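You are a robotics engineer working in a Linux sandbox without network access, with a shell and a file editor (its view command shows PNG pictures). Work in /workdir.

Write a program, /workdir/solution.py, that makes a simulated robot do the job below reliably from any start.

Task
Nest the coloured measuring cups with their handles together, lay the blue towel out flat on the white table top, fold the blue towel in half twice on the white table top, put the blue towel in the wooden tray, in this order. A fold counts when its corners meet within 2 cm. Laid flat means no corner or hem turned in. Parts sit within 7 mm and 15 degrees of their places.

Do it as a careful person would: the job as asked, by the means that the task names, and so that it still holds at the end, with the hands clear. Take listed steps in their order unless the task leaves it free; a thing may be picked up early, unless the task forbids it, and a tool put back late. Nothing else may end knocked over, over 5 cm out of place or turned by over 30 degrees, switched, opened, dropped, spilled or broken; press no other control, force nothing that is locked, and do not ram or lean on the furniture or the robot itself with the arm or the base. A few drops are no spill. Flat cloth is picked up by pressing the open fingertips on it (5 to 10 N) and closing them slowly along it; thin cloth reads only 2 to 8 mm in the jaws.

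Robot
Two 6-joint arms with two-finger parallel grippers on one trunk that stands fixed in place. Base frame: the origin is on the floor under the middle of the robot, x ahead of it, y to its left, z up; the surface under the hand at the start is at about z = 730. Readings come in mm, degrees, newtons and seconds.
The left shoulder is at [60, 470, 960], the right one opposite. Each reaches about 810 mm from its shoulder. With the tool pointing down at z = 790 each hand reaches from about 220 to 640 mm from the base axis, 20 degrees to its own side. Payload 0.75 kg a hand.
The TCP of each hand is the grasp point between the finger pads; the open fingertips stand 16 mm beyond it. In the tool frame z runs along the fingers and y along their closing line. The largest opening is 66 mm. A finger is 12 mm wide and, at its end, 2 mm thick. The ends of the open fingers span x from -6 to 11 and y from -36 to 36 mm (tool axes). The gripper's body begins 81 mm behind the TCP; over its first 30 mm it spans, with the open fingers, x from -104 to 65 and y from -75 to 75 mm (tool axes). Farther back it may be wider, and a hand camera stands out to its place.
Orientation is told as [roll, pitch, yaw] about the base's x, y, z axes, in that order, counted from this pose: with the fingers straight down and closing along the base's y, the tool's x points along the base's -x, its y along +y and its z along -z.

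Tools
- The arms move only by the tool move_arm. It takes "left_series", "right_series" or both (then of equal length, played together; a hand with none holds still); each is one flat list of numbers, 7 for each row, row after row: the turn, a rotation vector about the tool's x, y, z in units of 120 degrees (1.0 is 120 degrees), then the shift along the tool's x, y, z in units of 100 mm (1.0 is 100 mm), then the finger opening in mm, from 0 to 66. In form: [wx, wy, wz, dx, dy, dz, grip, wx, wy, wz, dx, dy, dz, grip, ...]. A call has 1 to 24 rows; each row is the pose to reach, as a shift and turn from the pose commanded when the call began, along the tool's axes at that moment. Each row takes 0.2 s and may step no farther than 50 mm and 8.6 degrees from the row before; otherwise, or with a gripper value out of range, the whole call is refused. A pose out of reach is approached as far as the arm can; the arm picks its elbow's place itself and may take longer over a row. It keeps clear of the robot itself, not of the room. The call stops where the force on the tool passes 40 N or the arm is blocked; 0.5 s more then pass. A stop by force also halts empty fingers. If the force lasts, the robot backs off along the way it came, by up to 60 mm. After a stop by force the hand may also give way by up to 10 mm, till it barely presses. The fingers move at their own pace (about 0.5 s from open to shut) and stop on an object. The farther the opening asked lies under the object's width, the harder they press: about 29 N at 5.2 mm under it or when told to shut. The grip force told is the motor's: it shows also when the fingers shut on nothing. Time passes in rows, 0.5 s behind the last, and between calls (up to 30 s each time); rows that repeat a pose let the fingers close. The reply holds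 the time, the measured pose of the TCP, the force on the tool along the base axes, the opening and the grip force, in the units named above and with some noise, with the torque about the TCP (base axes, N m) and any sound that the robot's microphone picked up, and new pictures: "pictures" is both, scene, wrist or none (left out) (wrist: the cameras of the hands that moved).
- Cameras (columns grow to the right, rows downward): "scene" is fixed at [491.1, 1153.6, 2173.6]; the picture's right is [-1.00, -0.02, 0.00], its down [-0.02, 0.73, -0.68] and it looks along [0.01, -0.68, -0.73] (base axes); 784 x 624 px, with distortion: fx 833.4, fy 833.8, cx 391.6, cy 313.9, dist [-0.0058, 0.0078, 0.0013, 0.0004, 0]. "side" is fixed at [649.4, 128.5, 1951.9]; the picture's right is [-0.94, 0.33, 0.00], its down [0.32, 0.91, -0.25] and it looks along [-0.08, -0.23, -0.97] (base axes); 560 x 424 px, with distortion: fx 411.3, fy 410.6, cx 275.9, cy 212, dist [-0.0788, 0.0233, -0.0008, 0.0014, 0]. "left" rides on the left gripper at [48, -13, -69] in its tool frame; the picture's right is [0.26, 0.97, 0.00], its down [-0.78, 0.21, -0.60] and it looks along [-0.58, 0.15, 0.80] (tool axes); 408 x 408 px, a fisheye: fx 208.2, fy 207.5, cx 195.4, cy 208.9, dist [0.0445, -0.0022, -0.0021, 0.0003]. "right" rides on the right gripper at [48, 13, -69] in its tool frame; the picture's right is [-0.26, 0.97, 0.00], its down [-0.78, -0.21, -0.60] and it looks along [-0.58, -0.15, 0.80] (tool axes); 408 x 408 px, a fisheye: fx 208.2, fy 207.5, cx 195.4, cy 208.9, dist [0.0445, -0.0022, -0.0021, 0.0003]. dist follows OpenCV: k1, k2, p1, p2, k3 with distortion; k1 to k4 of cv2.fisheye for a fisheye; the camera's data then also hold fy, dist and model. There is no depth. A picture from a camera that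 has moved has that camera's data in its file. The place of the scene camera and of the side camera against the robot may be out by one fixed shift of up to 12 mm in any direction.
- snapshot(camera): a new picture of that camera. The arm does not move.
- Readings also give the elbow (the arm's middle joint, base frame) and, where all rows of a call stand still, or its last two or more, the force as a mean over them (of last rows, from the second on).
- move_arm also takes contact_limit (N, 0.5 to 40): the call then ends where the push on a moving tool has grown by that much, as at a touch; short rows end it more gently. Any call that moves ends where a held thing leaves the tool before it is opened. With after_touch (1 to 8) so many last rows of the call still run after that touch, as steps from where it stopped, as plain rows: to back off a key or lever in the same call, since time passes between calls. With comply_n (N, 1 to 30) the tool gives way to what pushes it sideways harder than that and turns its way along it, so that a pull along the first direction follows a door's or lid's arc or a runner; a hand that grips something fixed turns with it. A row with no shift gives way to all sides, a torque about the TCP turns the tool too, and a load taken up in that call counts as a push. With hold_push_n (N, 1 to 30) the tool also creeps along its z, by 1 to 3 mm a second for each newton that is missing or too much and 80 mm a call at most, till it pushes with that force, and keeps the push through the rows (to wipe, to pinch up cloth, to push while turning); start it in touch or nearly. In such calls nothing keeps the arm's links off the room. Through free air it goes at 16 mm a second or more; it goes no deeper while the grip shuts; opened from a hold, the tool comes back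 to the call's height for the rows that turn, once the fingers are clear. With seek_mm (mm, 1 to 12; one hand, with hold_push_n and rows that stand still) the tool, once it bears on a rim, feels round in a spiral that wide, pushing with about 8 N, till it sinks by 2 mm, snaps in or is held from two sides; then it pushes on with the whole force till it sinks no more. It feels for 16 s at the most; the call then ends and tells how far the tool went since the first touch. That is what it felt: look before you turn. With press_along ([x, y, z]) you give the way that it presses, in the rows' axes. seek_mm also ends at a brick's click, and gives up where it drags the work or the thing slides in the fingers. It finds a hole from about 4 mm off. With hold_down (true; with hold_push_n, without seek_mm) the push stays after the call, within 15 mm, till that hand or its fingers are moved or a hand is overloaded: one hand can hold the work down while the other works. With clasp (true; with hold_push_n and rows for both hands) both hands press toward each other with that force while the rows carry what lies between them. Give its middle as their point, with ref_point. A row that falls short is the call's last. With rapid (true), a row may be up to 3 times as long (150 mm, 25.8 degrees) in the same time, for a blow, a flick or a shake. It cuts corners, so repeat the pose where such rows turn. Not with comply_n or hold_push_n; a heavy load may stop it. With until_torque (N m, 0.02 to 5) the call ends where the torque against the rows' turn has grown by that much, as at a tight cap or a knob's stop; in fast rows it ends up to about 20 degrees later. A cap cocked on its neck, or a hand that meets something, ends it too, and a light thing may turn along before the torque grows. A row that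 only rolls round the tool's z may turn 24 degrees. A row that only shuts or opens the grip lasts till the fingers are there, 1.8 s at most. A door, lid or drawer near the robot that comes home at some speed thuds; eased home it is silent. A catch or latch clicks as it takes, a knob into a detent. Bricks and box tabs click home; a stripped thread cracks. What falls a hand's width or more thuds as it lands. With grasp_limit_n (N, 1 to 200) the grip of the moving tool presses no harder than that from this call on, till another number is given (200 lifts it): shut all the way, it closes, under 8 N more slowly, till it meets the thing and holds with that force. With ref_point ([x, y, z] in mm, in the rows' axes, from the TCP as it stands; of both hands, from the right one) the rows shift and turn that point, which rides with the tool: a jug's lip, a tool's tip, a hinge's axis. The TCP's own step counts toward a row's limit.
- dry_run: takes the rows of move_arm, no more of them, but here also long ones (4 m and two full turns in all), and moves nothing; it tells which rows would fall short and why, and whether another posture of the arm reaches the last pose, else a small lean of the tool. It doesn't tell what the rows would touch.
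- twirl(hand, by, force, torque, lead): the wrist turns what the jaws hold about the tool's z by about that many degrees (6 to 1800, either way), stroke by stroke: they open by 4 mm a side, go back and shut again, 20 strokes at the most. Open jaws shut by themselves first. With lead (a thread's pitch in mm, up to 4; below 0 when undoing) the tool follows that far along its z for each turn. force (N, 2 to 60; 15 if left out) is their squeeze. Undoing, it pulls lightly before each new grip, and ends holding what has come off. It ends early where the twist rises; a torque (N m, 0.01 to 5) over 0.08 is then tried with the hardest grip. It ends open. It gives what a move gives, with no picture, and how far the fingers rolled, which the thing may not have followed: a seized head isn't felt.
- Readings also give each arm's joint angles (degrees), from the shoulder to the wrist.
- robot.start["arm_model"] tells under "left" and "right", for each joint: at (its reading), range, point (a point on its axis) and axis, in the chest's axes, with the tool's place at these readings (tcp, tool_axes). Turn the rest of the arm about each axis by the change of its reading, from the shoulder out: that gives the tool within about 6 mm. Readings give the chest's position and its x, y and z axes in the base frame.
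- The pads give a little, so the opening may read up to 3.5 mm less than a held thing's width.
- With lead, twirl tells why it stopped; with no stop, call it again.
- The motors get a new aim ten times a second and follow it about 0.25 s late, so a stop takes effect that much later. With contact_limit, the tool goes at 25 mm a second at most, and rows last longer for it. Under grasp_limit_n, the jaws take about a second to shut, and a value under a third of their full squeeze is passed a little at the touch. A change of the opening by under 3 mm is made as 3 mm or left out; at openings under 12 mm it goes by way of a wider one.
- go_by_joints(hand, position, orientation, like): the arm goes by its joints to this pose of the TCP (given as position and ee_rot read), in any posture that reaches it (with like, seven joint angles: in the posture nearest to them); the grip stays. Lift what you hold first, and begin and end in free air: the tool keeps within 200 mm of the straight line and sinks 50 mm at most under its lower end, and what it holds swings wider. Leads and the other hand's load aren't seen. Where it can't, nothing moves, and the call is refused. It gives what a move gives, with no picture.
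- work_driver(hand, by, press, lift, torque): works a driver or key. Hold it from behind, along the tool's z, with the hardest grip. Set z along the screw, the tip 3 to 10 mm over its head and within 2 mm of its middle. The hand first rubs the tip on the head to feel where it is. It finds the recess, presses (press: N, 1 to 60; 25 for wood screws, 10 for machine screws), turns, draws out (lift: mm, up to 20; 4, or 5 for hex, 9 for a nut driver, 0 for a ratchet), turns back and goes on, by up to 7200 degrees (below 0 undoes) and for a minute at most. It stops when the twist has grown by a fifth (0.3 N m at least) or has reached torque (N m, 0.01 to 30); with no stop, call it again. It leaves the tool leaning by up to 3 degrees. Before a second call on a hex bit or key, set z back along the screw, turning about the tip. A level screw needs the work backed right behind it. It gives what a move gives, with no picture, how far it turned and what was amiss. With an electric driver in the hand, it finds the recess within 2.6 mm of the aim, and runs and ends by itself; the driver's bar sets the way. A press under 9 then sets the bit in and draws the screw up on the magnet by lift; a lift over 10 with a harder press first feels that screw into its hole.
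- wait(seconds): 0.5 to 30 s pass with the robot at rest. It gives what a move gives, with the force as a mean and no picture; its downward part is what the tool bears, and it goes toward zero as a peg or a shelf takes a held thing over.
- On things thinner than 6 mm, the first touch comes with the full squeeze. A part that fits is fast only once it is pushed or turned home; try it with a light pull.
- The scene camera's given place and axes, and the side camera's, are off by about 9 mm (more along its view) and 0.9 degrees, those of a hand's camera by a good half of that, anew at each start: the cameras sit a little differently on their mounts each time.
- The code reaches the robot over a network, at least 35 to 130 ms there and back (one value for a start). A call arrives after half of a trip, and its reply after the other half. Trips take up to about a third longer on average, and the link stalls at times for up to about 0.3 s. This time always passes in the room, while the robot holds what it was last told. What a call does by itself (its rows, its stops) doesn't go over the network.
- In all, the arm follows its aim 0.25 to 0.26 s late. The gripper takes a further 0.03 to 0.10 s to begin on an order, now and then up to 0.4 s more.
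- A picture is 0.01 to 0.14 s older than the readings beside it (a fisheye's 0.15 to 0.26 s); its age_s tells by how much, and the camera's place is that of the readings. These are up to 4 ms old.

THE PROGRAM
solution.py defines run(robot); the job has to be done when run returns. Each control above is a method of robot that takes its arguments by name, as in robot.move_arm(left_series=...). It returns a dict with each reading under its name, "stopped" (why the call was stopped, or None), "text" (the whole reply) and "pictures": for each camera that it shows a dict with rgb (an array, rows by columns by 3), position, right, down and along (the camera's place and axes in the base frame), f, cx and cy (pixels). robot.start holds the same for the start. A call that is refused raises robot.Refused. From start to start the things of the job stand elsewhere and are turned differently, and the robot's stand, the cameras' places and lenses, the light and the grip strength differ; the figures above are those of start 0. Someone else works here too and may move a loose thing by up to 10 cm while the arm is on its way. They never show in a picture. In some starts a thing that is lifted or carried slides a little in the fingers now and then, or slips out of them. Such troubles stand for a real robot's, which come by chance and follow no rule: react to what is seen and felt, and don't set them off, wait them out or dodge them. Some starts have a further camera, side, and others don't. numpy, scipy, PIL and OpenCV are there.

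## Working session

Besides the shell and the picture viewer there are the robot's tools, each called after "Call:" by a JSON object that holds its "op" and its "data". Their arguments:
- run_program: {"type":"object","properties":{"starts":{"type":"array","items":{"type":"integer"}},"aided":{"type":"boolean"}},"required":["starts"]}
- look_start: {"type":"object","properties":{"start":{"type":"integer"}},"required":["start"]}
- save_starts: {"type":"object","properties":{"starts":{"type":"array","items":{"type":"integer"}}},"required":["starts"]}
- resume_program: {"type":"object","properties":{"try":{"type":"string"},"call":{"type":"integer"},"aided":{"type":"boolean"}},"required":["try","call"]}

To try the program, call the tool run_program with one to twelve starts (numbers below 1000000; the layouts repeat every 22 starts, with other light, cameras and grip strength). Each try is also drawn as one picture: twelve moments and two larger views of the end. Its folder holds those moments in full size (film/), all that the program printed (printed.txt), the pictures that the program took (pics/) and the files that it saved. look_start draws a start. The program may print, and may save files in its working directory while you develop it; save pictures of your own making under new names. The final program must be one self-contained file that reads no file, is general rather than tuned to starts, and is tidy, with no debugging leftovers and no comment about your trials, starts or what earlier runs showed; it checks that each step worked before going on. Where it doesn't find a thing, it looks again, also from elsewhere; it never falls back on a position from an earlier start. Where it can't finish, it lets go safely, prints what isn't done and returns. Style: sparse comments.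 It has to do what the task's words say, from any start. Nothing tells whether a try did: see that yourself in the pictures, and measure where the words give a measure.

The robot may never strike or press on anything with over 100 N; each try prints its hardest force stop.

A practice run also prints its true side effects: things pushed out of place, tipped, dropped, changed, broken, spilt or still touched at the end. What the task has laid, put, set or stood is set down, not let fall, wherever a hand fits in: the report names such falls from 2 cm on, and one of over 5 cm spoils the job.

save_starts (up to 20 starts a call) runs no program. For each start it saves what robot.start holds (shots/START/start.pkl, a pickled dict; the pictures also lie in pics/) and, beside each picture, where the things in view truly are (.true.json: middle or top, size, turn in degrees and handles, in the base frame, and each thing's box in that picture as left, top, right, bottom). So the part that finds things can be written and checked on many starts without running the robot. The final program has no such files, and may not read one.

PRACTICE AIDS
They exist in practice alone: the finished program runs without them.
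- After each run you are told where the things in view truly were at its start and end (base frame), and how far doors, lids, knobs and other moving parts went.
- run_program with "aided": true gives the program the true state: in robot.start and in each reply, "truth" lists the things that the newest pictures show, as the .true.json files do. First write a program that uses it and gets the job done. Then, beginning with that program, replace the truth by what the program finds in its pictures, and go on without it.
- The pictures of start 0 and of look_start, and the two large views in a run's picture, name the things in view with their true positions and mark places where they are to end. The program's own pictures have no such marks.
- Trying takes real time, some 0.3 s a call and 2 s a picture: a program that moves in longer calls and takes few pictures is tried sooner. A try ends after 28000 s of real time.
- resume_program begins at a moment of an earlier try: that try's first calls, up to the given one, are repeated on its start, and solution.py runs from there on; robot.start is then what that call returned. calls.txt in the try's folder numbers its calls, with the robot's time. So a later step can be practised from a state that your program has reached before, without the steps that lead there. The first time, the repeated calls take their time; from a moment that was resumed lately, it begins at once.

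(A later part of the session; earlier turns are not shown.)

View /workdir/tmp/m.png

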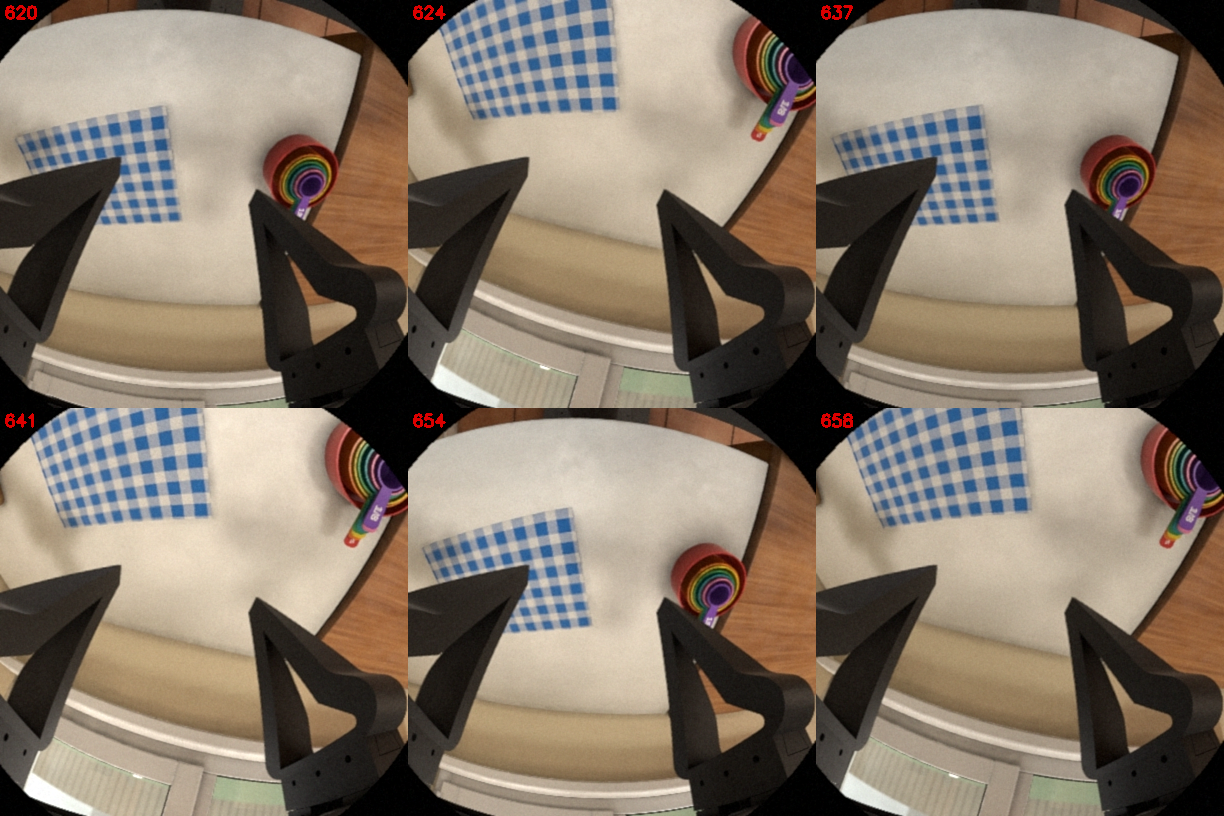

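```bash
cd /workdir; wc -l src/*.py; cat src/p7_towel.py
```

```text
   157 src/p1_geom.py
   263 src/p2_arm.py
   351 src/p3_sight.py
   449 src/p4_cups.py
   237 src/p5_cloth.py
   150 src/p6_hands.py
   627 src/p7_towel.py
    22 src/p9_run.py
  2256 total


# ---------------------------------------------------------------- spreading, folding and stowing the towel

# Stations of the first fold: distance from the crease's place, height, roll of the hands, share of their lean.
FIRST_FOLD = [(190, 230, 10, 1), (270, 225, 15, 1), (250, 202, 15, 1), (215, 190, 15, 1), (185, 173, 15, 1),
              (140, 140, 20, 0.85), (70, 70, 22, 0.5), (20, 10, 25, 0.25)]
FIRST_WAY, SECOND_WAY = 8.0, -5.0
SIZES = [(WIDTH - 7, LENGTH - 7), (LENGTH / 2 - 7, WIDTH - 3), (WIDTH / 2 - 2, LENGTH / 2 - 7)]
HANG = 262.0


class Towel:
    def __init__(self, rig, cups):
        self.rig, self.cups = rig, cups
        self.sides = {rig.left: 1, rig.right: -1}
        self.tray = self.heights = self.lane = self.near = None
        self.middle = -90.0
        self.laid = []
        self.misses = self.trails = self.lays = 0

    # What is where

    def look_at_tray(self, pictures=1):
        """Finds the tray and notes how high things stand on the table. Returns the pictures."""
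        rig, arm, views = self.rig, self.rig.right, []
        arm.grip = OPEN
        place = at((450, -470), 0) if self.tray is None else self.tray[:3, 3]
        for aside in ((0, -70), (90, 0), (-90, 0), (0, 150)):
            bring(rig, {arm: outstretched(arm, fingertips(at(place[:2] + aside, TABLE + 270), 90))})
            views += rig.look(arm)
            tray = find_tray(views)
            if tray is not None:
                self.tray = tray
                if len(views) >= pictures and norm((tray[:3, 3] - place)[:2]) < 45 + 100 * (len(views) > 1):
                    break
        if self.tray is None:
            raise Trouble("the tray is not to be seen")
        outside = (np.abs(carry(inv(self.tray), MAP)[..., :2]) - np.array(TRAY[:2]) / 2).max(-1)
        self.heights = np.float32(np.where(outside > 0, 0, np.where(outside > -12, TRAY[2], TRAY_FLOOR)))
        for cup in self.cups:
            for point, radius in zip(*cup.footprint()):
                self.heights[norm((MAP - point)[..., :2]) < radius] = cup.foot + cup.height - TABLE
        lane, ys = self.heights[:, np.abs(MAP[0, :, 0] - 430) < 150].any(1), MAP[:, 0, 1]
        self.lane = ys[lane & (ys < -90)].max(initial=-400), ys[lane & (ys > -90)].min(initial=220)
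        self.middle = np.clip(np.mean(self.lane), -130, -55)
        return views

    def chart(self, *places):
        """Looks down from each of the places, which give a point and a yaw per arm."""
        views = []
        for place in places:
            for arm in place:
                arm.grip = OPEN
            bring(self.rig, {arm: outstretched(arm, fingertips(at(point, TABLE + 235), yaw)) for arm, (point, yaw) in place.items()})
            views += self.rig.look(*place)
        return Chart(views)

    def scan(self):
        chart = self.chart(*[{arm: ((x, self.middle + 15 + side * aside), -10 * side) for arm, side in self.sides.items()}
                             for x, aside in ((335, 150), (490, 170))])
        self.near = near_edge(chart.views) if self.near is None else self.near
        return chart

    def touches(self, T):
        points = carry(T, HAND)
        heights = on_map(cv2.dilate(self.heights, disc(7)), points[None])[0]
        return ((heights > TRAY_FLOOR) & (points[:, 2] < TABLE + heights + 8)).any()

    # Taking hold and letting go

    def pinch_pose(self, arm, bites, slack=20, flips=(0,)):
        """The easiest pose for one of the pinches, each a point and the bearing of its ridge; or None."""
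        options = []
        for rank, (point, yaw) in enumerate(bites):
            point = at(point, TABLE + min(TRAY_FLOOR, on_map(self.heights, point[None, None])[0, 0]))
            for twist, flip, lean in itertools.product(range(-slack, slack + 1, 10), flips, (0, 10, -10, 20, -20, 28, -28, 35, -35)):
                T = fingertips(point, yaw + twist + flip, lean)
                if strain(arm, T) < 578 and clearance(T) > 0:
                    options.append((15 * rank + abs(lean) + 2 * abs(twist) + 0.1 * flip + 0.6 * max(0, strain(arm, T) - 550), T))
        for _, T in sorted(options, key=lambda option: option[0]):
            qs = [reach_for(arm, shifted(T, UP * h)) for h in (0, 80)]
            if all(q is not None and arm.room(q) > 2 and q[4] > 12 for q in qs) and not self.touches(T):
                return T
        return None

    def bites(self, chart, corner):
        """Pinches at the corner; after a miss they lie farther in and come in the other order."""
        bites = [(point + heading(corner.inward) * 5 * (self.misses % 4), yaw) for point, yaw in chart.bites(corner, PINCH)]
        return bites[::-1] if self.misses % 2 else bites

    def pinch(self, poses):
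        rig, arms = self.rig, list(poses)
        hover(rig, poses, PINCH)
        alight(rig, poses)
        rub(rig, arms, 9, PRESS + 1.5 * (self.misses % 3))
        nip(rig, arms)
        print('   shut', [(arm.name, tip_of(poses[arm]).round(), arm.width, arm.squeeze) for arm in poses])  # DEBUG
        self.misses += 1
        if not all(arm.holds() for arm in arms):
            rub(rig, arms, PINCH)
            raise Trouble("a pinch missed the towel")
        sweep(rig, [{arm: shifted(arm.wanted(), UP * h) for arm in arms} for h in (8, 25, 70)], 35)
        note(rig.robot, 'pinch', w=[(arm.name, arm.width, arm.squeeze) for arm in poses])  # DEBUG
        self.misses = 0

    def withdraw(self, arms):
        """Opens the hands that are low and lifts them clear."""
        arms = [arm for arm in arms if tip_of(arm.wanted())[2] < TABLE + 110]
        if arms:
            self.rig.fingers(arms, PINCH)
            self.rig.follow({arm: [outstretched(arm, shifted(arm.wanted(), UP * h)) for h in (25, 100)] for arm in arms})

    def retried(self, arm, attempt):
        """Lets one hand try up to three times while the other keeps its hold."""
        for retries in (2, 1, 0):
            try:
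                return attempt()
            except Trouble as trouble:
                if not retries or not any(other.holds() for other in self.rig.arms if other is not arm):
                    raise
                print(trouble)
                self.withdraw([arm])

    def let_go(self):
        """Lays down whatever the hands still hold and lifts them clear."""
        rig, paths = self.rig, {}
        holding = [arm for arm in rig.arms if arm.holds()]
        self.withdraw([arm for arm in rig.arms if arm not in holding])
        if len(holding) == 1:
            park(rig, rig.left if holding[0] is rig.right else rig.right)
        for arm in holding:
            spot = tip = tip_of(arm.wanted())
            if tip[2] > TABLE + 130:
                aside = 180 if len(holding) == 2 else 80
                spot = at(tip[:2].clip((320, self.middle - aside), (520, self.middle + aside)), 0)
            low = TABLE + 18 + on_map(cv2.dilate(self.heights, disc(45)), spot[None, None])[0, 0]
            yaw = bearing(arm.wanted()[:3, 1]) - 90
            paths[arm] = [outstretched(arm, fingertips(at(spot, z), yaw)) for z in ((tip[2] + low) / 2, low)]
        if holding:
            rig.follow(paths, step=25)
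            self.withdraw(holding)

    def recover(self):
        try:
            self.let_go()
        except Trouble:
            self.rig.fingers(self.rig.arms, PINCH)
            park(self.rig, *self.rig.arms)

    # From a heap to a bare hem

    def grab(self, chart):
        """Pinches the heap with the right hand, best by the corner that has trailed. Else the left hand draws it nearer."""
        rig = self.rig
        corners = sorted(chart.corners, key=lambda corner: corner.tip[1] * (-1 if self.trails else 1) - 20 * corner.square)
        inside = MAP[cv2.erode(chart.mask, disc(20)) > 0][::60]
        spots = [self.bites(chart, corner) for corner in corners]
        spots += [[(point, 45), (point, -45)] for point in inside[norm(inside - rig.right.shoulder).argsort()]]
        for arm, other in (rig.arms[::-1], rig.arms):
            for bites in spots[self.misses // 2:] + spots:
                grasp = self.pinch_pose(arm, bites, 40)
                if grasp is not None:
                    park(rig, other)
                    self.pinch({arm: grasp})
                    if arm is rig.left:
                        sweep(rig, [{arm: outstretched(arm, fingertips(np.array([380, -60, TABLE + 250]), -45))}])
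                    return
        raise Trouble("the towel is out of reach")

    def trail(self):
        """Hangs the towel from the right hand and draws it out so that its lowest corner trails. Returns its length."""
        rig, left, right = self.rig, self.rig.left, self.rig.right
        top = np.array([360, 88, TABLE + 535])
        bring(rig, {right: outstretched(right, fingertips(np.array([380, -120, TABLE + 300]), 20, 20, 50))})
        sweep(rig, [{right: fingertips(top, 60, 80)}], 30)
        left.grip = OPEN
        bring(rig, {left: fingertips(np.array([370, 320, TABLE + 140]), -92, 40)})
        length = hanging_length(rig.look(left)[0], tip_of(right.tool()))
        note(rig.robot, 'hang', length=length, tip=tip_of(right.tool()))  # DEBUG
        scale = np.clip(length + 20, 320, 520)
        sweep(rig, [{right: outstretched(right, fingertips(np.array([x, top[1] - scale * run, TABLE + scale * height]), yaw, 22))}
                    for x, run, height, yaw in ((358, 0.04, 0.94, 65), (355, 0.21, 0.8, 75), (350, 0.58, 0.51, 90), (340, 0.94, 0.21, 90))])
        return length

    def take_end(self):
        """Pinches the trailing corner with the left hand."""
        left = self.rig.left
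        chart = self.chart({left: ((310, 0), 0)}, {left: ((390, -60), 0)})
        corner = max(chart.corners, key=lambda corner: corner.tip[1], default=None)
        if corner is None:
            raise Trouble("the towel's lowest corner is not to be seen")
        note(self.rig.robot, 'end', corner=corner.__dict__)  # DEBUG
        grasp = self.pinch_pose(left, self.bites(chart, corner), 40)
        if grasp is None:
            raise Trouble("the towel's lowest corner is out of reach")
        self.pinch({left: grasp})

    def take_hem(self):
        """Pinches the far end of the long hem that starts in the left hand. Returns the hem, or None if it is covered."""
        right = self.rig.right
        chart = self.chart({right: ((310, self.middle - 150), 10)}, {right: ((350, self.middle - 20), 20)})
        held = at(tip_of(self.rig.left.tool()), TABLE) + 28 * heading(90)
        options = [(chart.hem(held, corner.tip), corner) for corner in chart.corners
                   if 370 < norm(corner.tip - held) < 460 and corner.tip[0] < held[0] - 120]
        score, corner = max(options, key=lambda option: option[0], default=(0, None))
        note(self.rig.robot, 'hem', score=score, held=held, corner=corner and corner.__dict__)  # DEBUG
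        grips = self.corner_grips(chart, {right: corner}, corner.tip - held) if score > 0.6 else None
        if grips is None:
            return None
        self.pinch(grips)
        return corner.tip - held

    def double_over(self, chart):
        """Lays the towel out doubled along a diagonal, which bares a long hem, and opens it by that hem."""
        rig, left, right = self.rig, self.rig.left, self.rig.right
        self.laid = []
        self.grab(chart)
        if not right.holds():
            return self.let_go()
        length = self.trail()
        self.trails += 1
        if length < 395 - 5 * self.trails:
            return self.let_go()
        self.retried(left, self.take_end)
        self.trails = 0

        def pair(x, height, width):
            return {arm: outstretched(arm, fingertips(np.array([x, self.middle - 12 + side * width / 2, TABLE + height]), -90 * side, 10))
                    for arm, side in self.sides.items()}

        width = min(norm(tip_of(left.tool()) - tip_of(right.tool())), 410)
        sweep(rig, [pair(340, 240, width)], 25)
        width = tauten(rig, lambda width: pair(330, 320, width), width, 455, 18)
        self.drape_away(lambda x, height: pair(x, height, width), 235 if width > 385 else HANG)
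        self.withdraw([right])
        hem = self.retried(right, self.take_hem)
        return self.withdraw([left]) if hem is None else self.lay_roughly(hem)

    # From a bare hem to a flat towel

    def hems(self, chart):
        """Long hems that lie on top: how promising each is, its corners from the left, and whether it is near and clean."""
        found = []
        for a, b in itertools.permutations(chart.corners, 2):
            length = norm(b.tip - a.tip)
            if 335 < length < 455 and abs((b.tip - a.tip)[1]) > 200:
                score, bulge, near = chart.hem(a.tip, b.tip), chart.bulge(a.tip, b.tip), b.tip[1] < a.tip[1]
                print('   hem', a.tip[:2], b.tip[:2], round(score, 2), a.square, b.square, round(bulge))  # DEBUG
                if score > 0.6:
                    clean = a.square and b.square and length > 402 and bulge < 13 + len(self.laid)
                    score += a.square + b.square + clean - bulge / 20 + near * (not self.laid)
                    if self.laid[-1:] == [near]:
                        score -= 1.5 if near and self.laid[-2:] != [True] * 2 else 5
                    found.append((score, (a, b) if near else (b, a), near and clean))
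        return sorted(found, key=lambda option: -option[0])

    @staticmethod
    def crease_lean(arm, point, yaw):
        return next((lean for lean in range(20, 36, 2) if strain(arm, fingertips(point, yaw, lean)) < 556), 36)

    def threshold(self):
        """The least x at which the hands may start to lay the towel away from the robot."""
        return max(self.near - 20, 225)

    def site(self):
        """The middle of the place for the flat towel, and the bearing of its short sides."""
        free, taken = (cv2.distanceTransform(np.uint8(mask), cv2.DIST_L2, 5) * CELL for mask in (self.heights == 0, self.heights > 0))
        free -= taken
        s, t = np.meshgrid(np.linspace(-WIDTH / 2, WIDTH / 2 + 60, 12), [-LENGTH / 2, LENGTH / 2])
        best = -math.inf, None
        for angle in (-12, -8, -4, 0):
            d, n = heading(angle), heading(angle + 90)
            for x, y in itertools.product(range(390, 461, 10), range(-120, -29, 5)):
                middle = np.array([x, y, TABLE])
                sides = middle + s[..., None] * d + t[..., None] * n
                camera = middle - 110 * d + (LENGTH / 2 + 45) * n
                ends = {arm: middle - side * 126 * d for arm, side in self.sides.items()}
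                ends = {arm: fingertips(end, angle, self.crease_lean(arm, end, angle)) for arm, end in ends.items()}
                far_corner = norm((middle + WIDTH / 2 * d + LENGTH / 2 * n - self.rig.left.shoulder)[:2])
< truncated lines 291-376 >
... self.pinch(grips)
                    return self.lay_roughly(hem)
        return self.double_over(chart)

    def close_up(self, arm, corner):
        """A pose from which the hand's camera sees the corner from near by."""
        for yaw in np.array([0, -45, 45, -90, 90, -135, 135]) * self.sides[arm]:
            T = outstretched(arm, fingertips(corner - 45 * heading(yaw) + UP * 55, yaw))
            if clearance(T) > 0 and not self.touches(T) and reach_for(arm, T) is not None:
                return T
        return outstretched(arm, fingertips(corner + UP * 135, 0))

    def corner_views(self, box):
        rig, views = self.rig, []
        for corners in ((box[3], box[2]), (box[0], box[1])):
            poses = {arm: self.close_up(arm, corner) for arm, corner in zip(rig.arms, corners)}
            bring(rig, {arm: shifted(T, UP * 60) for arm, T in poses.items()})
            rig.follow({arm: [T] for arm, T in poses.items()})
            views += rig.look(*rig.arms)
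            rig.follow({arm: [shifted(T, UP * 60)] for arm, T in poses.items()})
        return views

    def lies_flat(self, chart, roughly=0):
        """A white corner looks blunt from afar, so a doubtful one is looked at from near by."""
        leeway = roughly + 2 * max(0, self.lays - 10)
        error, blunt = chart.flaws(*SIZES[0])
        if error > 12 + leeway or blunt > 17 + leeway or chart.area < (0.95 - leeway / 400) * LENGTH * WIDTH:
            return False
        if abs(bearing(np.diff(chart.rectangle(), axis=0)[0]) + 95) > 25:
            return False
        if roughly or blunt < 7 + leeway:
            return True
        return Chart(chart.views + self.corner_views(chart.rectangle())).flaws(*SIZES[0])[1] < 8.5 + leeway

    def pat(self, box):
        """Strokes the two far corners outward and presses them down, since pinches leave them standing up."""
        rig, poses, inward = self.rig, {}, {}
        for arm, k in zip(rig.arms, (3, 2)):
            inward[arm] = unit(unit(box[k - 1] - box[k]) + unit(box[k - 3] - box[k]))
            T = self.pinch_pose(arm, [(box[k] + 8 * inward[arm], bearing(inward[arm]) + 90)], 0, (0, 180))
            if T is not None:
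                poses[arm] = shifted(T, 14 * at(T[:2, 2], 0))
        if poses:
            def inside(s, height):
                return {arm: shifted(T, s * inward[arm] + UP * height) for arm, T in poses.items()}

            hover(rig, inside(30, 0), 3)
            rig.lower(inside(30, 0), [22, 12, 7])
            rig.follow({arm: [inside(*point)[arm] for point in ((8, 5), (0, 1))] for arm in poses}, step=4)
            rig.send({arm: arm.aims([arm.goal] * 6, 6) for arm in poses}, landed=True)
            rise(rig, list(poses))

    # The first fold

    def bar(self, centre, width, trailing, leans, roll=0):
        """The hands' poses at the two ends of a crease, facing each other."""
        return {arm: tilted(fingertips(centre + side * width / 2 * heading(trailing + 90), trailing - 90 * side, side * lean), roll, trailing)
                for (arm, side), lean in zip(self.sides.items(), leans)}

    def find_crease(self, chart):
        """Brings the hands over the towel's middle line. Returns its middle, their distance, its normal and their leans."""
        rig, box = self.rig, chart.rectangle()
        edges = np.array([box[0] + box[1], box[2] + box[3]]) / 2
        along = unit(edges[1] - edges[0])
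        aside = np.cross(UP, along)
        stripe = math.copysign(7, dark_stripe(chart.shade, edges.mean(0) - 35 * along, aside, along))
        for inset in range(18, 52, 3):
            ends = edges + np.outer([inset, -18], along)
            leans = np.array([self.crease_lean(arm, end, bearing(along)) for arm, end in zip(rig.arms, ends)])
            leans[0] = max(leans[0], leans[1] - 3)
            if clearance(fingertips(ends[0], bearing(along), leans[0])) > 2:
                break
        width = norm(ends[1] - ends[0])
        # The checks, seen from near by, mark the middle line more finely than the outline does.
        hover(rig, self.bar(ends.mean(0), width, bearing(aside), leans), PINCH)
        shade = mosaic(rig.look(*rig.arms), blueness, TABLE + 2)[0]
        shifts = np.array([dark_stripe(shade, end, aside, way * along) for end, way in zip(ends, (1, -1))]) - stripe
        ends += np.outer(((shifts + CHECKS / 2) % CHECKS - CHECKS / 2).clip(-9, 9), aside)
        note(rig.robot, 'crease', ends=ends, shifts=shifts, stripe=stripe, box=box, leans=leans)  # DEBUG
        return ends.mean(0), width, bearing(ends[1] - ends[0]) + 90, leans

    def pinch_crease(self, poses):
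        rig = self.rig
        alight(rig, poses)
        rub(rig, rig.arms, 11, 6)
        nip(rig, rig.arms)
        if not all(arm.holds() and arm.width < 15 for arm in rig.arms):
            rub(rig, rig.arms, PINCH, 6)
            rise(rig, rig.arms)
            raise Trouble("the crease did not come up between the fingers")

    def fold_once(self, chart):
        """Pinches both ends of the middle line, lifts it, and lays the doubled towel down with the crease nearest."""
        rig, d = self.rig, heading(FIRST_WAY)
        middle, width, lying, leans = self.find_crease(chart)
        self.pinch_crease(self.bar(middle, width, lying, leans))
        place = np.array([350, min(-135, self.lane[1] - 260), TABLE])
        stations = [(middle + UP * h, width + wider, lying, leans, 0) for h, wider in ((10, 0), (40, 2), (218, 4))]
        stations += [(place + s * d + UP * height, width + 4, FIRST_WAY if k else (lying + FIRST_WAY) / 2, share * leans, roll)
                     for k, (s, height, roll, share) in enumerate(FIRST_FOLD)]
        stations = [{arm: rolled(arm, T, station[2]) for arm, T in self.bar(*station).items()} for station in stations]
        sweep(rig, stations[:5])
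        sweep(rig, stations[5:], 15)
        rig.fingers(rig.arms, 24)
        rig.follow({arm: [outstretched(arm, shifted(T, UP * height - s * d)) for s, height in ((22, 14), (34, 70))]
                    for arm, T in stations[-1].items()}, step=15)

    # The second fold

    def take_side(self, box):
        """Takes the halved towel by its left side. The right hand lifts the crease so that the left one gets under both layers."""
        rig, left, right = self.rig, self.rig.left, self.rig.right
        along, hinge = unit(box[3] - box[0]), unit(box[3] - box[1])
        inward = bearing(along) - 90
        pin = box[0] + 20 * heading(inward) + 22 * along

        def page(*angles):
            tips = [box[3] + turn(angle * hinge) @ (pin - box[3]) + 3 * UP for angle in angles]
            sweep(rig, [{right: outstretched(right, tilted(fingertips(tip, inward), 22, inward + 90))} for tip in tips], 15)

        def under(depth, height, opening=OPEN):
            return jaws(box[3] - 35 * along + depth * heading(inward) + UP * height, inward, opening, 35)

        scoop(rig, right, pin, inward + 90, 40, 4, 4)
        page(5, 25, 45, 70)
        left.grip = OPEN
        bring(rig, {left: under(-40, 85)})
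        rig.move(left, under(-22, 50))
        rig.lower({left: under(-12, 3)}, [22, 10, 1])
        probe(rig, 'out', 'left')  # DEBUG
        rig.move(left, under(26, 3), step=6)
        page(50, 30)
        openings = steps(OPEN, 8)
        stroke(rig, {left: [under(26, 4, opening) for opening in openings]}, openings, 0)
        nip(rig, [left])
        probe(rig, 'bite', 'left', 'scene')  # DEBUG
        if not left.holds():
            raise Trouble("the open corner did not come between the fingers")
        return inward

    def side_held(self, tip, height, way, roll, width, ahead=0.0):
        """The hands' poses on the side that they hold, by the left fingertips; the right hand may be ahead."""
        tips = at(tip, TABLE + height) + np.array([0 * UP, ahead * heading(way) - width * heading(way + 90)])
        poses = [tilted(fingertips(tips[0], way - 90), roll, way), tilted(fingertips(tips[1], way), 22 if way < -40 else 15, way + 90)]
        return {arm: outstretched(arm, T) if way < -40 else rolled(arm, T, way, 26) for arm, T in zip(self.rig.arms, poses)}

    def fold_again(self, box):
        """Hangs the halved towel by one side, lays it out away from the robot, and brings that side back onto the other."""
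        rig, left, right = self.rig, self.rig.left, self.rig.right
        way, d, n, hang = SECOND_WAY, heading(SECOND_WAY), heading(SECOND_WAY + 90), WIDTH - 25
        inward = self.take_side(box)
        held, aslant = tip_of(left.wanted()), heading(inward) - 0.8 * heading(inward + 90)
        width = min(170, norm(box[3] - box[0]) - 41)
        corner = np.array([322, min(40, self.lane[1] - 90), TABLE])
        start = corner - 68 * d - 20 * n
        sweep(rig, [self.side_held(held + s * aslant, height, inward + twist, roll, width - slack)
                    for s, height, twist, roll, slack in ((5, 95, 3, 30, 8), (25, 180, 15, 20, 3), (50, hang + 30, 35, 10, 0))])
        sweep(rig, [self.side_held(start + s * d, hang + height, way - twist, 10, width) for s, height, twist in ((90, 45, 20), (0, 40, 0))], 14)
        probe(rig, 'uhang', 'scene')  # DEBUG
        # Drawing it out low stretches both layers alike.
        path = [(start + s * d, height, 10) for s, height in draping(hang, hang + 42)[:7] + [(hang + 52, 42)]]
        path += [(corner + s * d - 30 * n, height, roll) for s, height, roll in ((212, 72, 10), (145, 105, 17), (98, 78, 25), (72, 62, 25))]
        sweep(rig, [self.side_held(tip, height, way, roll, width) for tip, height, roll in path[:4]], 14)  # DEBUG
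        probe(rig, 'uland', 'scene')  # DEBUG
        sweep(rig, [self.side_held(tip, height, way, roll, width) for tip, height, roll in path[4:8]], 14)  # DEBUG
        probe(rig, 'umid', 'scene'); path = path[8:]  # DEBUG
        sweep(rig, [self.side_held(tip, height, way, roll, width) for tip, height, roll in path], 14)
        charts = [Chart([view], TABLE + 2) for view in rig.look(left, right)]
        guess = corner  # DEBUG
        corner = corner + d * charts[0].edge(corner, way, (-65, -25))
        corner = corner - n * charts[0].edge(corner, way - 90, (6, 36))
        ahead = np.clip(charts[1].edge(corner, way, (-185, -145)), -25, 25) - 10
        note(rig.robot, 'upeek', guess=guess, corner=corner, ahead=ahead, tips=[tip_of(a.tool()) for a in rig.arms])  # DEBUG
        *above, end = [self.side_held(corner + s * d - 33 * n, height, way, 35, width, ahead) for s, height in ((53, 32), (41, 20), (41, 7))]
        sweep(rig, above, 12)
        rig.lower(end, [6, 1])
        probe(rig, 'uclosed', 'scene')  # DEBUG
        rig.fingers([right], 24)
        rig.move(right, *[outstretched(right, shifted(end[right], UP * height - s * n)) for s, height in ((3, 16), (14, 40), (30, 90))], step=10)
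        rig.move(left, shifted(end[left], UP * 4))
        rig.fingers([left], 14)
        rig.move(left, *[outstretched(left, shifted(end[left], UP * height - s * d)) for s, height in ((25, 10), (40, 30), (40, 80))], step=10)

    # Stowing

    def stow(self, box):
        """Takes the folded towel by its last crease and draws it, with its open end trailing, into the tray."""
        rig, arm, depth, span = self.rig, self.rig.right, 48, 42
        park(rig, rig.left)
        self.look_at_tray()
        sides = [(box[k] + box[k + 1], bearing(box[k + 1] - box[k]) - 90) for k in (0, 2)]
        ends, first = max(sides, key=lambda side: heading(side[1]) @ heading(-50))
        last = wrap(yaw_of(self.tray)) - 90
        pin = ends / 2 - depth * heading(first)
        lean = scoop(rig, arm, pin, first + 180, OPEN, 3, 8)
        probe(rig, 'taken', 'right', 'scene')  # DEBUG
        # The trailing part follows a curve, and the hand keeps ahead of it along the tangent.
        a, b = pin - (span + 23) * heading(first), at(self.tray[:2, 3], TABLE) - 6 * heading(last)
        t = np.linspace(0, 1, 40)[:, None]
        curve = (1 - t)**3 * a + 3 * t * (1 - t)**2 * (a + 70 * heading(first)) + 3 * t**2 * (1 - t) * (b - 170 * heading(last)) + t**3 * b

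        def held(point, height, way, roll=20):
            return rolled(arm, tilted(fingertips(at(point, TABLE + height), way + 90, lean), roll, way + 180), way + 180)

        path = [held(pin, 12, first)] + [held(p + span * way, 65, bearing(way)) for p, way in zip(curve, unit(np.gradient(curve, axis=0)))]
        landing = [held(b + (span + s) * heading(last), height, last, roll)
                   for s, height, roll in ((11, 40, 17), (23, 16, 14), (31, 26, 14), (41, 50, 7), (43, 105, 0))]
        sweep(rig, [{arm: T} for T in path + landing[:2]], 15)
        probe(rig, 'landed', 'scene')  # DEBUG
        rig.fingers([arm], 20)
        rig.move(arm, *landing[2:], step=10)

    def stowed(self):
        """Tells whether the towel lies folded within the tray."""
        chart = Chart(self.look_at_tray(3), TABLE + TRAY_FLOOR + 5)
        inside = chart.whole and (np.abs(carry(inv(self.tray), chart.outline)[:, :2]) < np.array(TRAY[:2]) / 2 - 3).all()
        return inside and self.folded(chart, 2)

    @staticmethod
    def folded(chart, folds):
        return chart.misfit(*SIZES[folds]) < 15 + 3 * (folds - 1)

    def survey(self):
        if self.tray is None:
            self.look_at_tray()
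        chart = self.scan()
        if not chart.whole:
            chart = Chart(chart.views + self.look_at_tray(3))
        if not chart.found:
            raise Trouble("the towel is not to be seen")
        return chart

    def finish(self):
        """Looks at the towel and takes the next step, until it is stowed. If a fold turns out badly, it is spread anew."""
        folds, tries = None, 0
        for _ in range(70):
            try:
                chart = self.survey()
                on_table = not on_map(self.heights, chart.outline[None]).any()
                stages = (folds + 1, folds) if on_table and folds is not None else ()
                reached = next((stage for stage in stages if 0 < stage < 3 and self.folded(chart, stage)), None)
                if reached is None and on_table and self.lies_flat(chart, 8):
                    self.pat(chart.rectangle())
                    chart = self.survey()
                    reached = 0 if self.lies_flat(chart) else None
                tries = tries + 1 if reached == folds else 0
                folds = reached if tries < 3 else None
                if folds is None:
                    self.spread(chart)
                elif folds == 0:
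                    self.laid = []
                    self.fold_once(chart)
                elif folds == 1:
                    self.fold_again(chart.rectangle())
                else:
                    self.stow(chart.rectangle())
                    if self.stowed():
                        return
            except MISHAPS as trouble:
                print(trouble)
                self.recover()
        raise Trouble("the towel is not folded in the tray")
```

```bash
cd /workdir; cat src/p6_hands.py; cat src/p9_run.py
```

```text
# ---------------------------------------------------------------- handling cloth

PINCH = 50.0
NIP = 7.5
PRESS = 5.0


def fingertips(point, yaw, lean=0.0, toward=None):
    """The tool's pose that has the ends of its fingers at point."""
    return hand_pose(point + UP * 6 * abs(math.sin(math.radians(lean))), yaw, lean, toward) @ pose((-PAD, 0, -TIP))


def tip_of(T):
    return carry(T, (PAD, 0, TIP))


def yaw_at(arm, T):
    """The hand's yaw, counted the way its wrist has turned to it."""
    azimuth = bearing(T[:3, 3] - arm.shoulder)
    return azimuth + wrap(bearing(T[:3, 1]) - 90 - azimuth)


def tilted(T, angle, toward):
    """Turns the tool about its fingertips so that they point more toward the given bearing."""
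    return pose(tip_of(T), turn(angle * heading(toward - 90))) @ pose(-tip_of(T)) @ T


def outstretched(arm, T):
    """Leans the tool away from the shoulder as far as the reach demands."""
    toward = bearing(tip_of(T) - arm.shoulder)
    for angle in range(max(0, int(tip_of(T)[2] - arm.shoulder[2]) // 6), 112, 2):
        if strain(arm, tilted(T, angle, toward)) < 563:
            break
    return tilted(T, angle, toward)


def rolled(arm, T, toward, most=60):
    """Like outstretched, but as far as possible by tilting toward the given bearing alone."""
    options = [tilted(T, angle, toward) for angle in range(0, most, 2)]
    return outstretched(arm, min(options, key=lambda option: max(562, strain(arm, option))))


def jaws(outer, inward, opening, roll, lean=0.0):
    """The tool's pose with one fingertip at outer and the other inward of it, raised by the roll."""
    between = math.cos(math.radians(roll)) * heading(inward) + math.sin(math.radians(roll)) * UP
    return tilted(fingertips(outer + between * opening / 2, inward - 90, lean), roll, inward)


def astride(pin, inward, opening, thickness, lean=0.0):
    """One fingertip on the folded towel at pin, the other on the table outside its edge."""
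    roll = math.degrees(math.asin(min(0.37, thickness / opening)))
    return jaws(pin - opening * math.cos(math.radians(roll)) * heading(inward), inward, opening, roll, lean)


def stroke(rig, paths, openings, push):
    """Presses the fingertips down while they slide through the poses and the openings."""
    aims, grips, closing = {}, {}, openings[-1] < openings[0]
    for arm, path in paths.items():
        goals = [arm.goal]
        for T in path:
            goals.append(arm.solve(T, goals[-1]))
            if goals[-1] is None:
                raise Trouble(f"the {arm.name} hand cannot reach {T[:3, 3].round()}")
        aims[arm] = arm.aims(goals[:1], push / 2) + arm.aims(goals[:1] * 2 + goals[1:], push)
        grips[arm] = np.r_[[arm.grip] * 3, openings]
    rig.send(aims, grips, landed=True, grasp_limit_n=200 if closing else NIP)


def nip(rig, arms):
    """Shuts the fingers on a ridge of cloth, gently so as not to snarl it; a thick one needs more."""
    for force in (NIP, 16):
        if arms:
            rig.send({arm: [arm.aim] * 3 for arm in arms}, {arm: [0] * 3 for arm in arms}, landed=True, grasp_limit_n=force)
        arms = [arm for arm in arms if arm.width > 6.5]


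def steps(start, end):
    """Openings from start to end, in steps that the gripper makes properly."""
    return np.linspace(start, end, int(abs(end - start) / 4.9) + 1)[1:]


def rub(rig, arms, opening, push=PRESS, slide=0 * UP):
    """Opens or shuts the fingers along the cloth while the hands slide by the given amount."""
    openings = steps(arms[0].grip, opening)
    shares = np.arange(1, len(openings) + 1) / len(openings)
    stroke(rig, {arm: [shifted(arm.wanted(), slide * s) for s in shares] for arm in arms}, openings, push)


def hover(rig, poses, opening):
    for arm in poses:
        arm.grip = opening
    bring(rig, {arm: shifted(T, UP * 80) for arm, T in poses.items()})
    rig.follow({arm: [shifted(T, UP * h) for h in (55, 38)] for arm, T in poses.items()})


def alight(rig, poses):
    """Comes down from hovering until the fingertips just touch."""
    rig.lower(poses, [20, 10, 2], step=4.6)


def scoop(rig, arm, pin, inward, opening, thickness, push):
    """Takes a crease: one fingertip holds the towel down at pin while the other slides under it."""
    openings = steps(opening, max(11, opening - 52))
    lean = next((lean for lean in range(0, 40, 3) if strain(arm, astride(pin, inward, openings[-1], thickness, lean)) < 570), 40)
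    start = {arm: astride(pin, inward, opening, thickness, lean)}
    hover(rig, start, opening)
    alight(rig, start)
    stroke(rig, {arm: [shifted(astride(pin, inward, opening, thickness, lean), UP * 2) for opening in openings]}, openings, push)
    nip(rig, [arm])
    if not arm.holds():
        raise Trouble("the crease did not come between the fingers")
    return lean


def bring(rig, poses):
    goals = {arm: reach_for(arm, T) for arm, T in poses.items()}
    if any(q is None for q in goals.values()):
        raise Trouble("a place is out of reach")
    rig.travel(goals)


def rise(rig, arms, height=70.0):
    rig.follow({arm: [shifted(arm.wanted(), UP * h) for h in (8, 25, height)] for arm in arms})


def sweep(rig, stations, step=20.0):
    """Takes the hands through a list of stations, each a pose per arm, and checks that they still hold."""
    rig.follow({arm: [station[arm] for station in stations] for arm in stations[0]}, step=step)
    if not all(arm.holds() for arm in stations[0]):
        raise Trouble("the towel slipped")


def tauten(rig, pair, width, limit, step):
    """Draws the hands apart until the cloth holds them back. pair gives their poses for a width."""
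    while True:
        sweep(rig, [pair(width)], 30)
        span = norm(tip_of(rig.left.tool()) - tip_of(rig.right.tool()))
        print('      span', round(width), round(width - span, 1), rig.left.force[1], rig.right.force[1])  # DEBUG
        if width - span > 8 or width >= limit:
            return min(width, span + 5)
        width = min(width + step, limit)


def draping(hang, run):
    """Distances and heights along which hanging cloth is laid so that its lower end trails all the time."""
    heights = np.array([1.13, 1.03, 0.97, 0.915, 0.75, 0.5, 0.26, 0.1]) * hang
    trailing = np.array([0, 0, 0.12, 0.2, 0.445, 0.725, 0.91, 0.98]) * hang
    return list(zip(trailing + np.array([0, 0.2, 0.4, 0.6, 0.7, 0.8, 0.9, 0.95]) * (run - hang), heights))


# ---------------------------------------------------------------- the job

def run(robot):
    rig = Rig(robot)
    nesting = Nesting(rig)
    towel = Towel(rig, nesting.cups)
    todo = [("nesting the cups", nesting.finish, nesting.let_go),
            ("spreading, folding and stowing the towel", towel.finish, towel.let_go),
            ("the last check of the cups", nesting.check, nesting.let_go)]
    try:
        while todo:
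            todo[0][1]()
            park(rig, *rig.arms)
            todo.pop(0)
        print("Done.")
    except (Trouble, robot.Refused) as trouble:
        print(f"Not done ({trouble}):", "; ".join(name for name, _, _ in todo))
        with contextlib.suppress(Trouble, robot.Refused):
            todo[0][2]()
            park(rig, *rig.arms)
```

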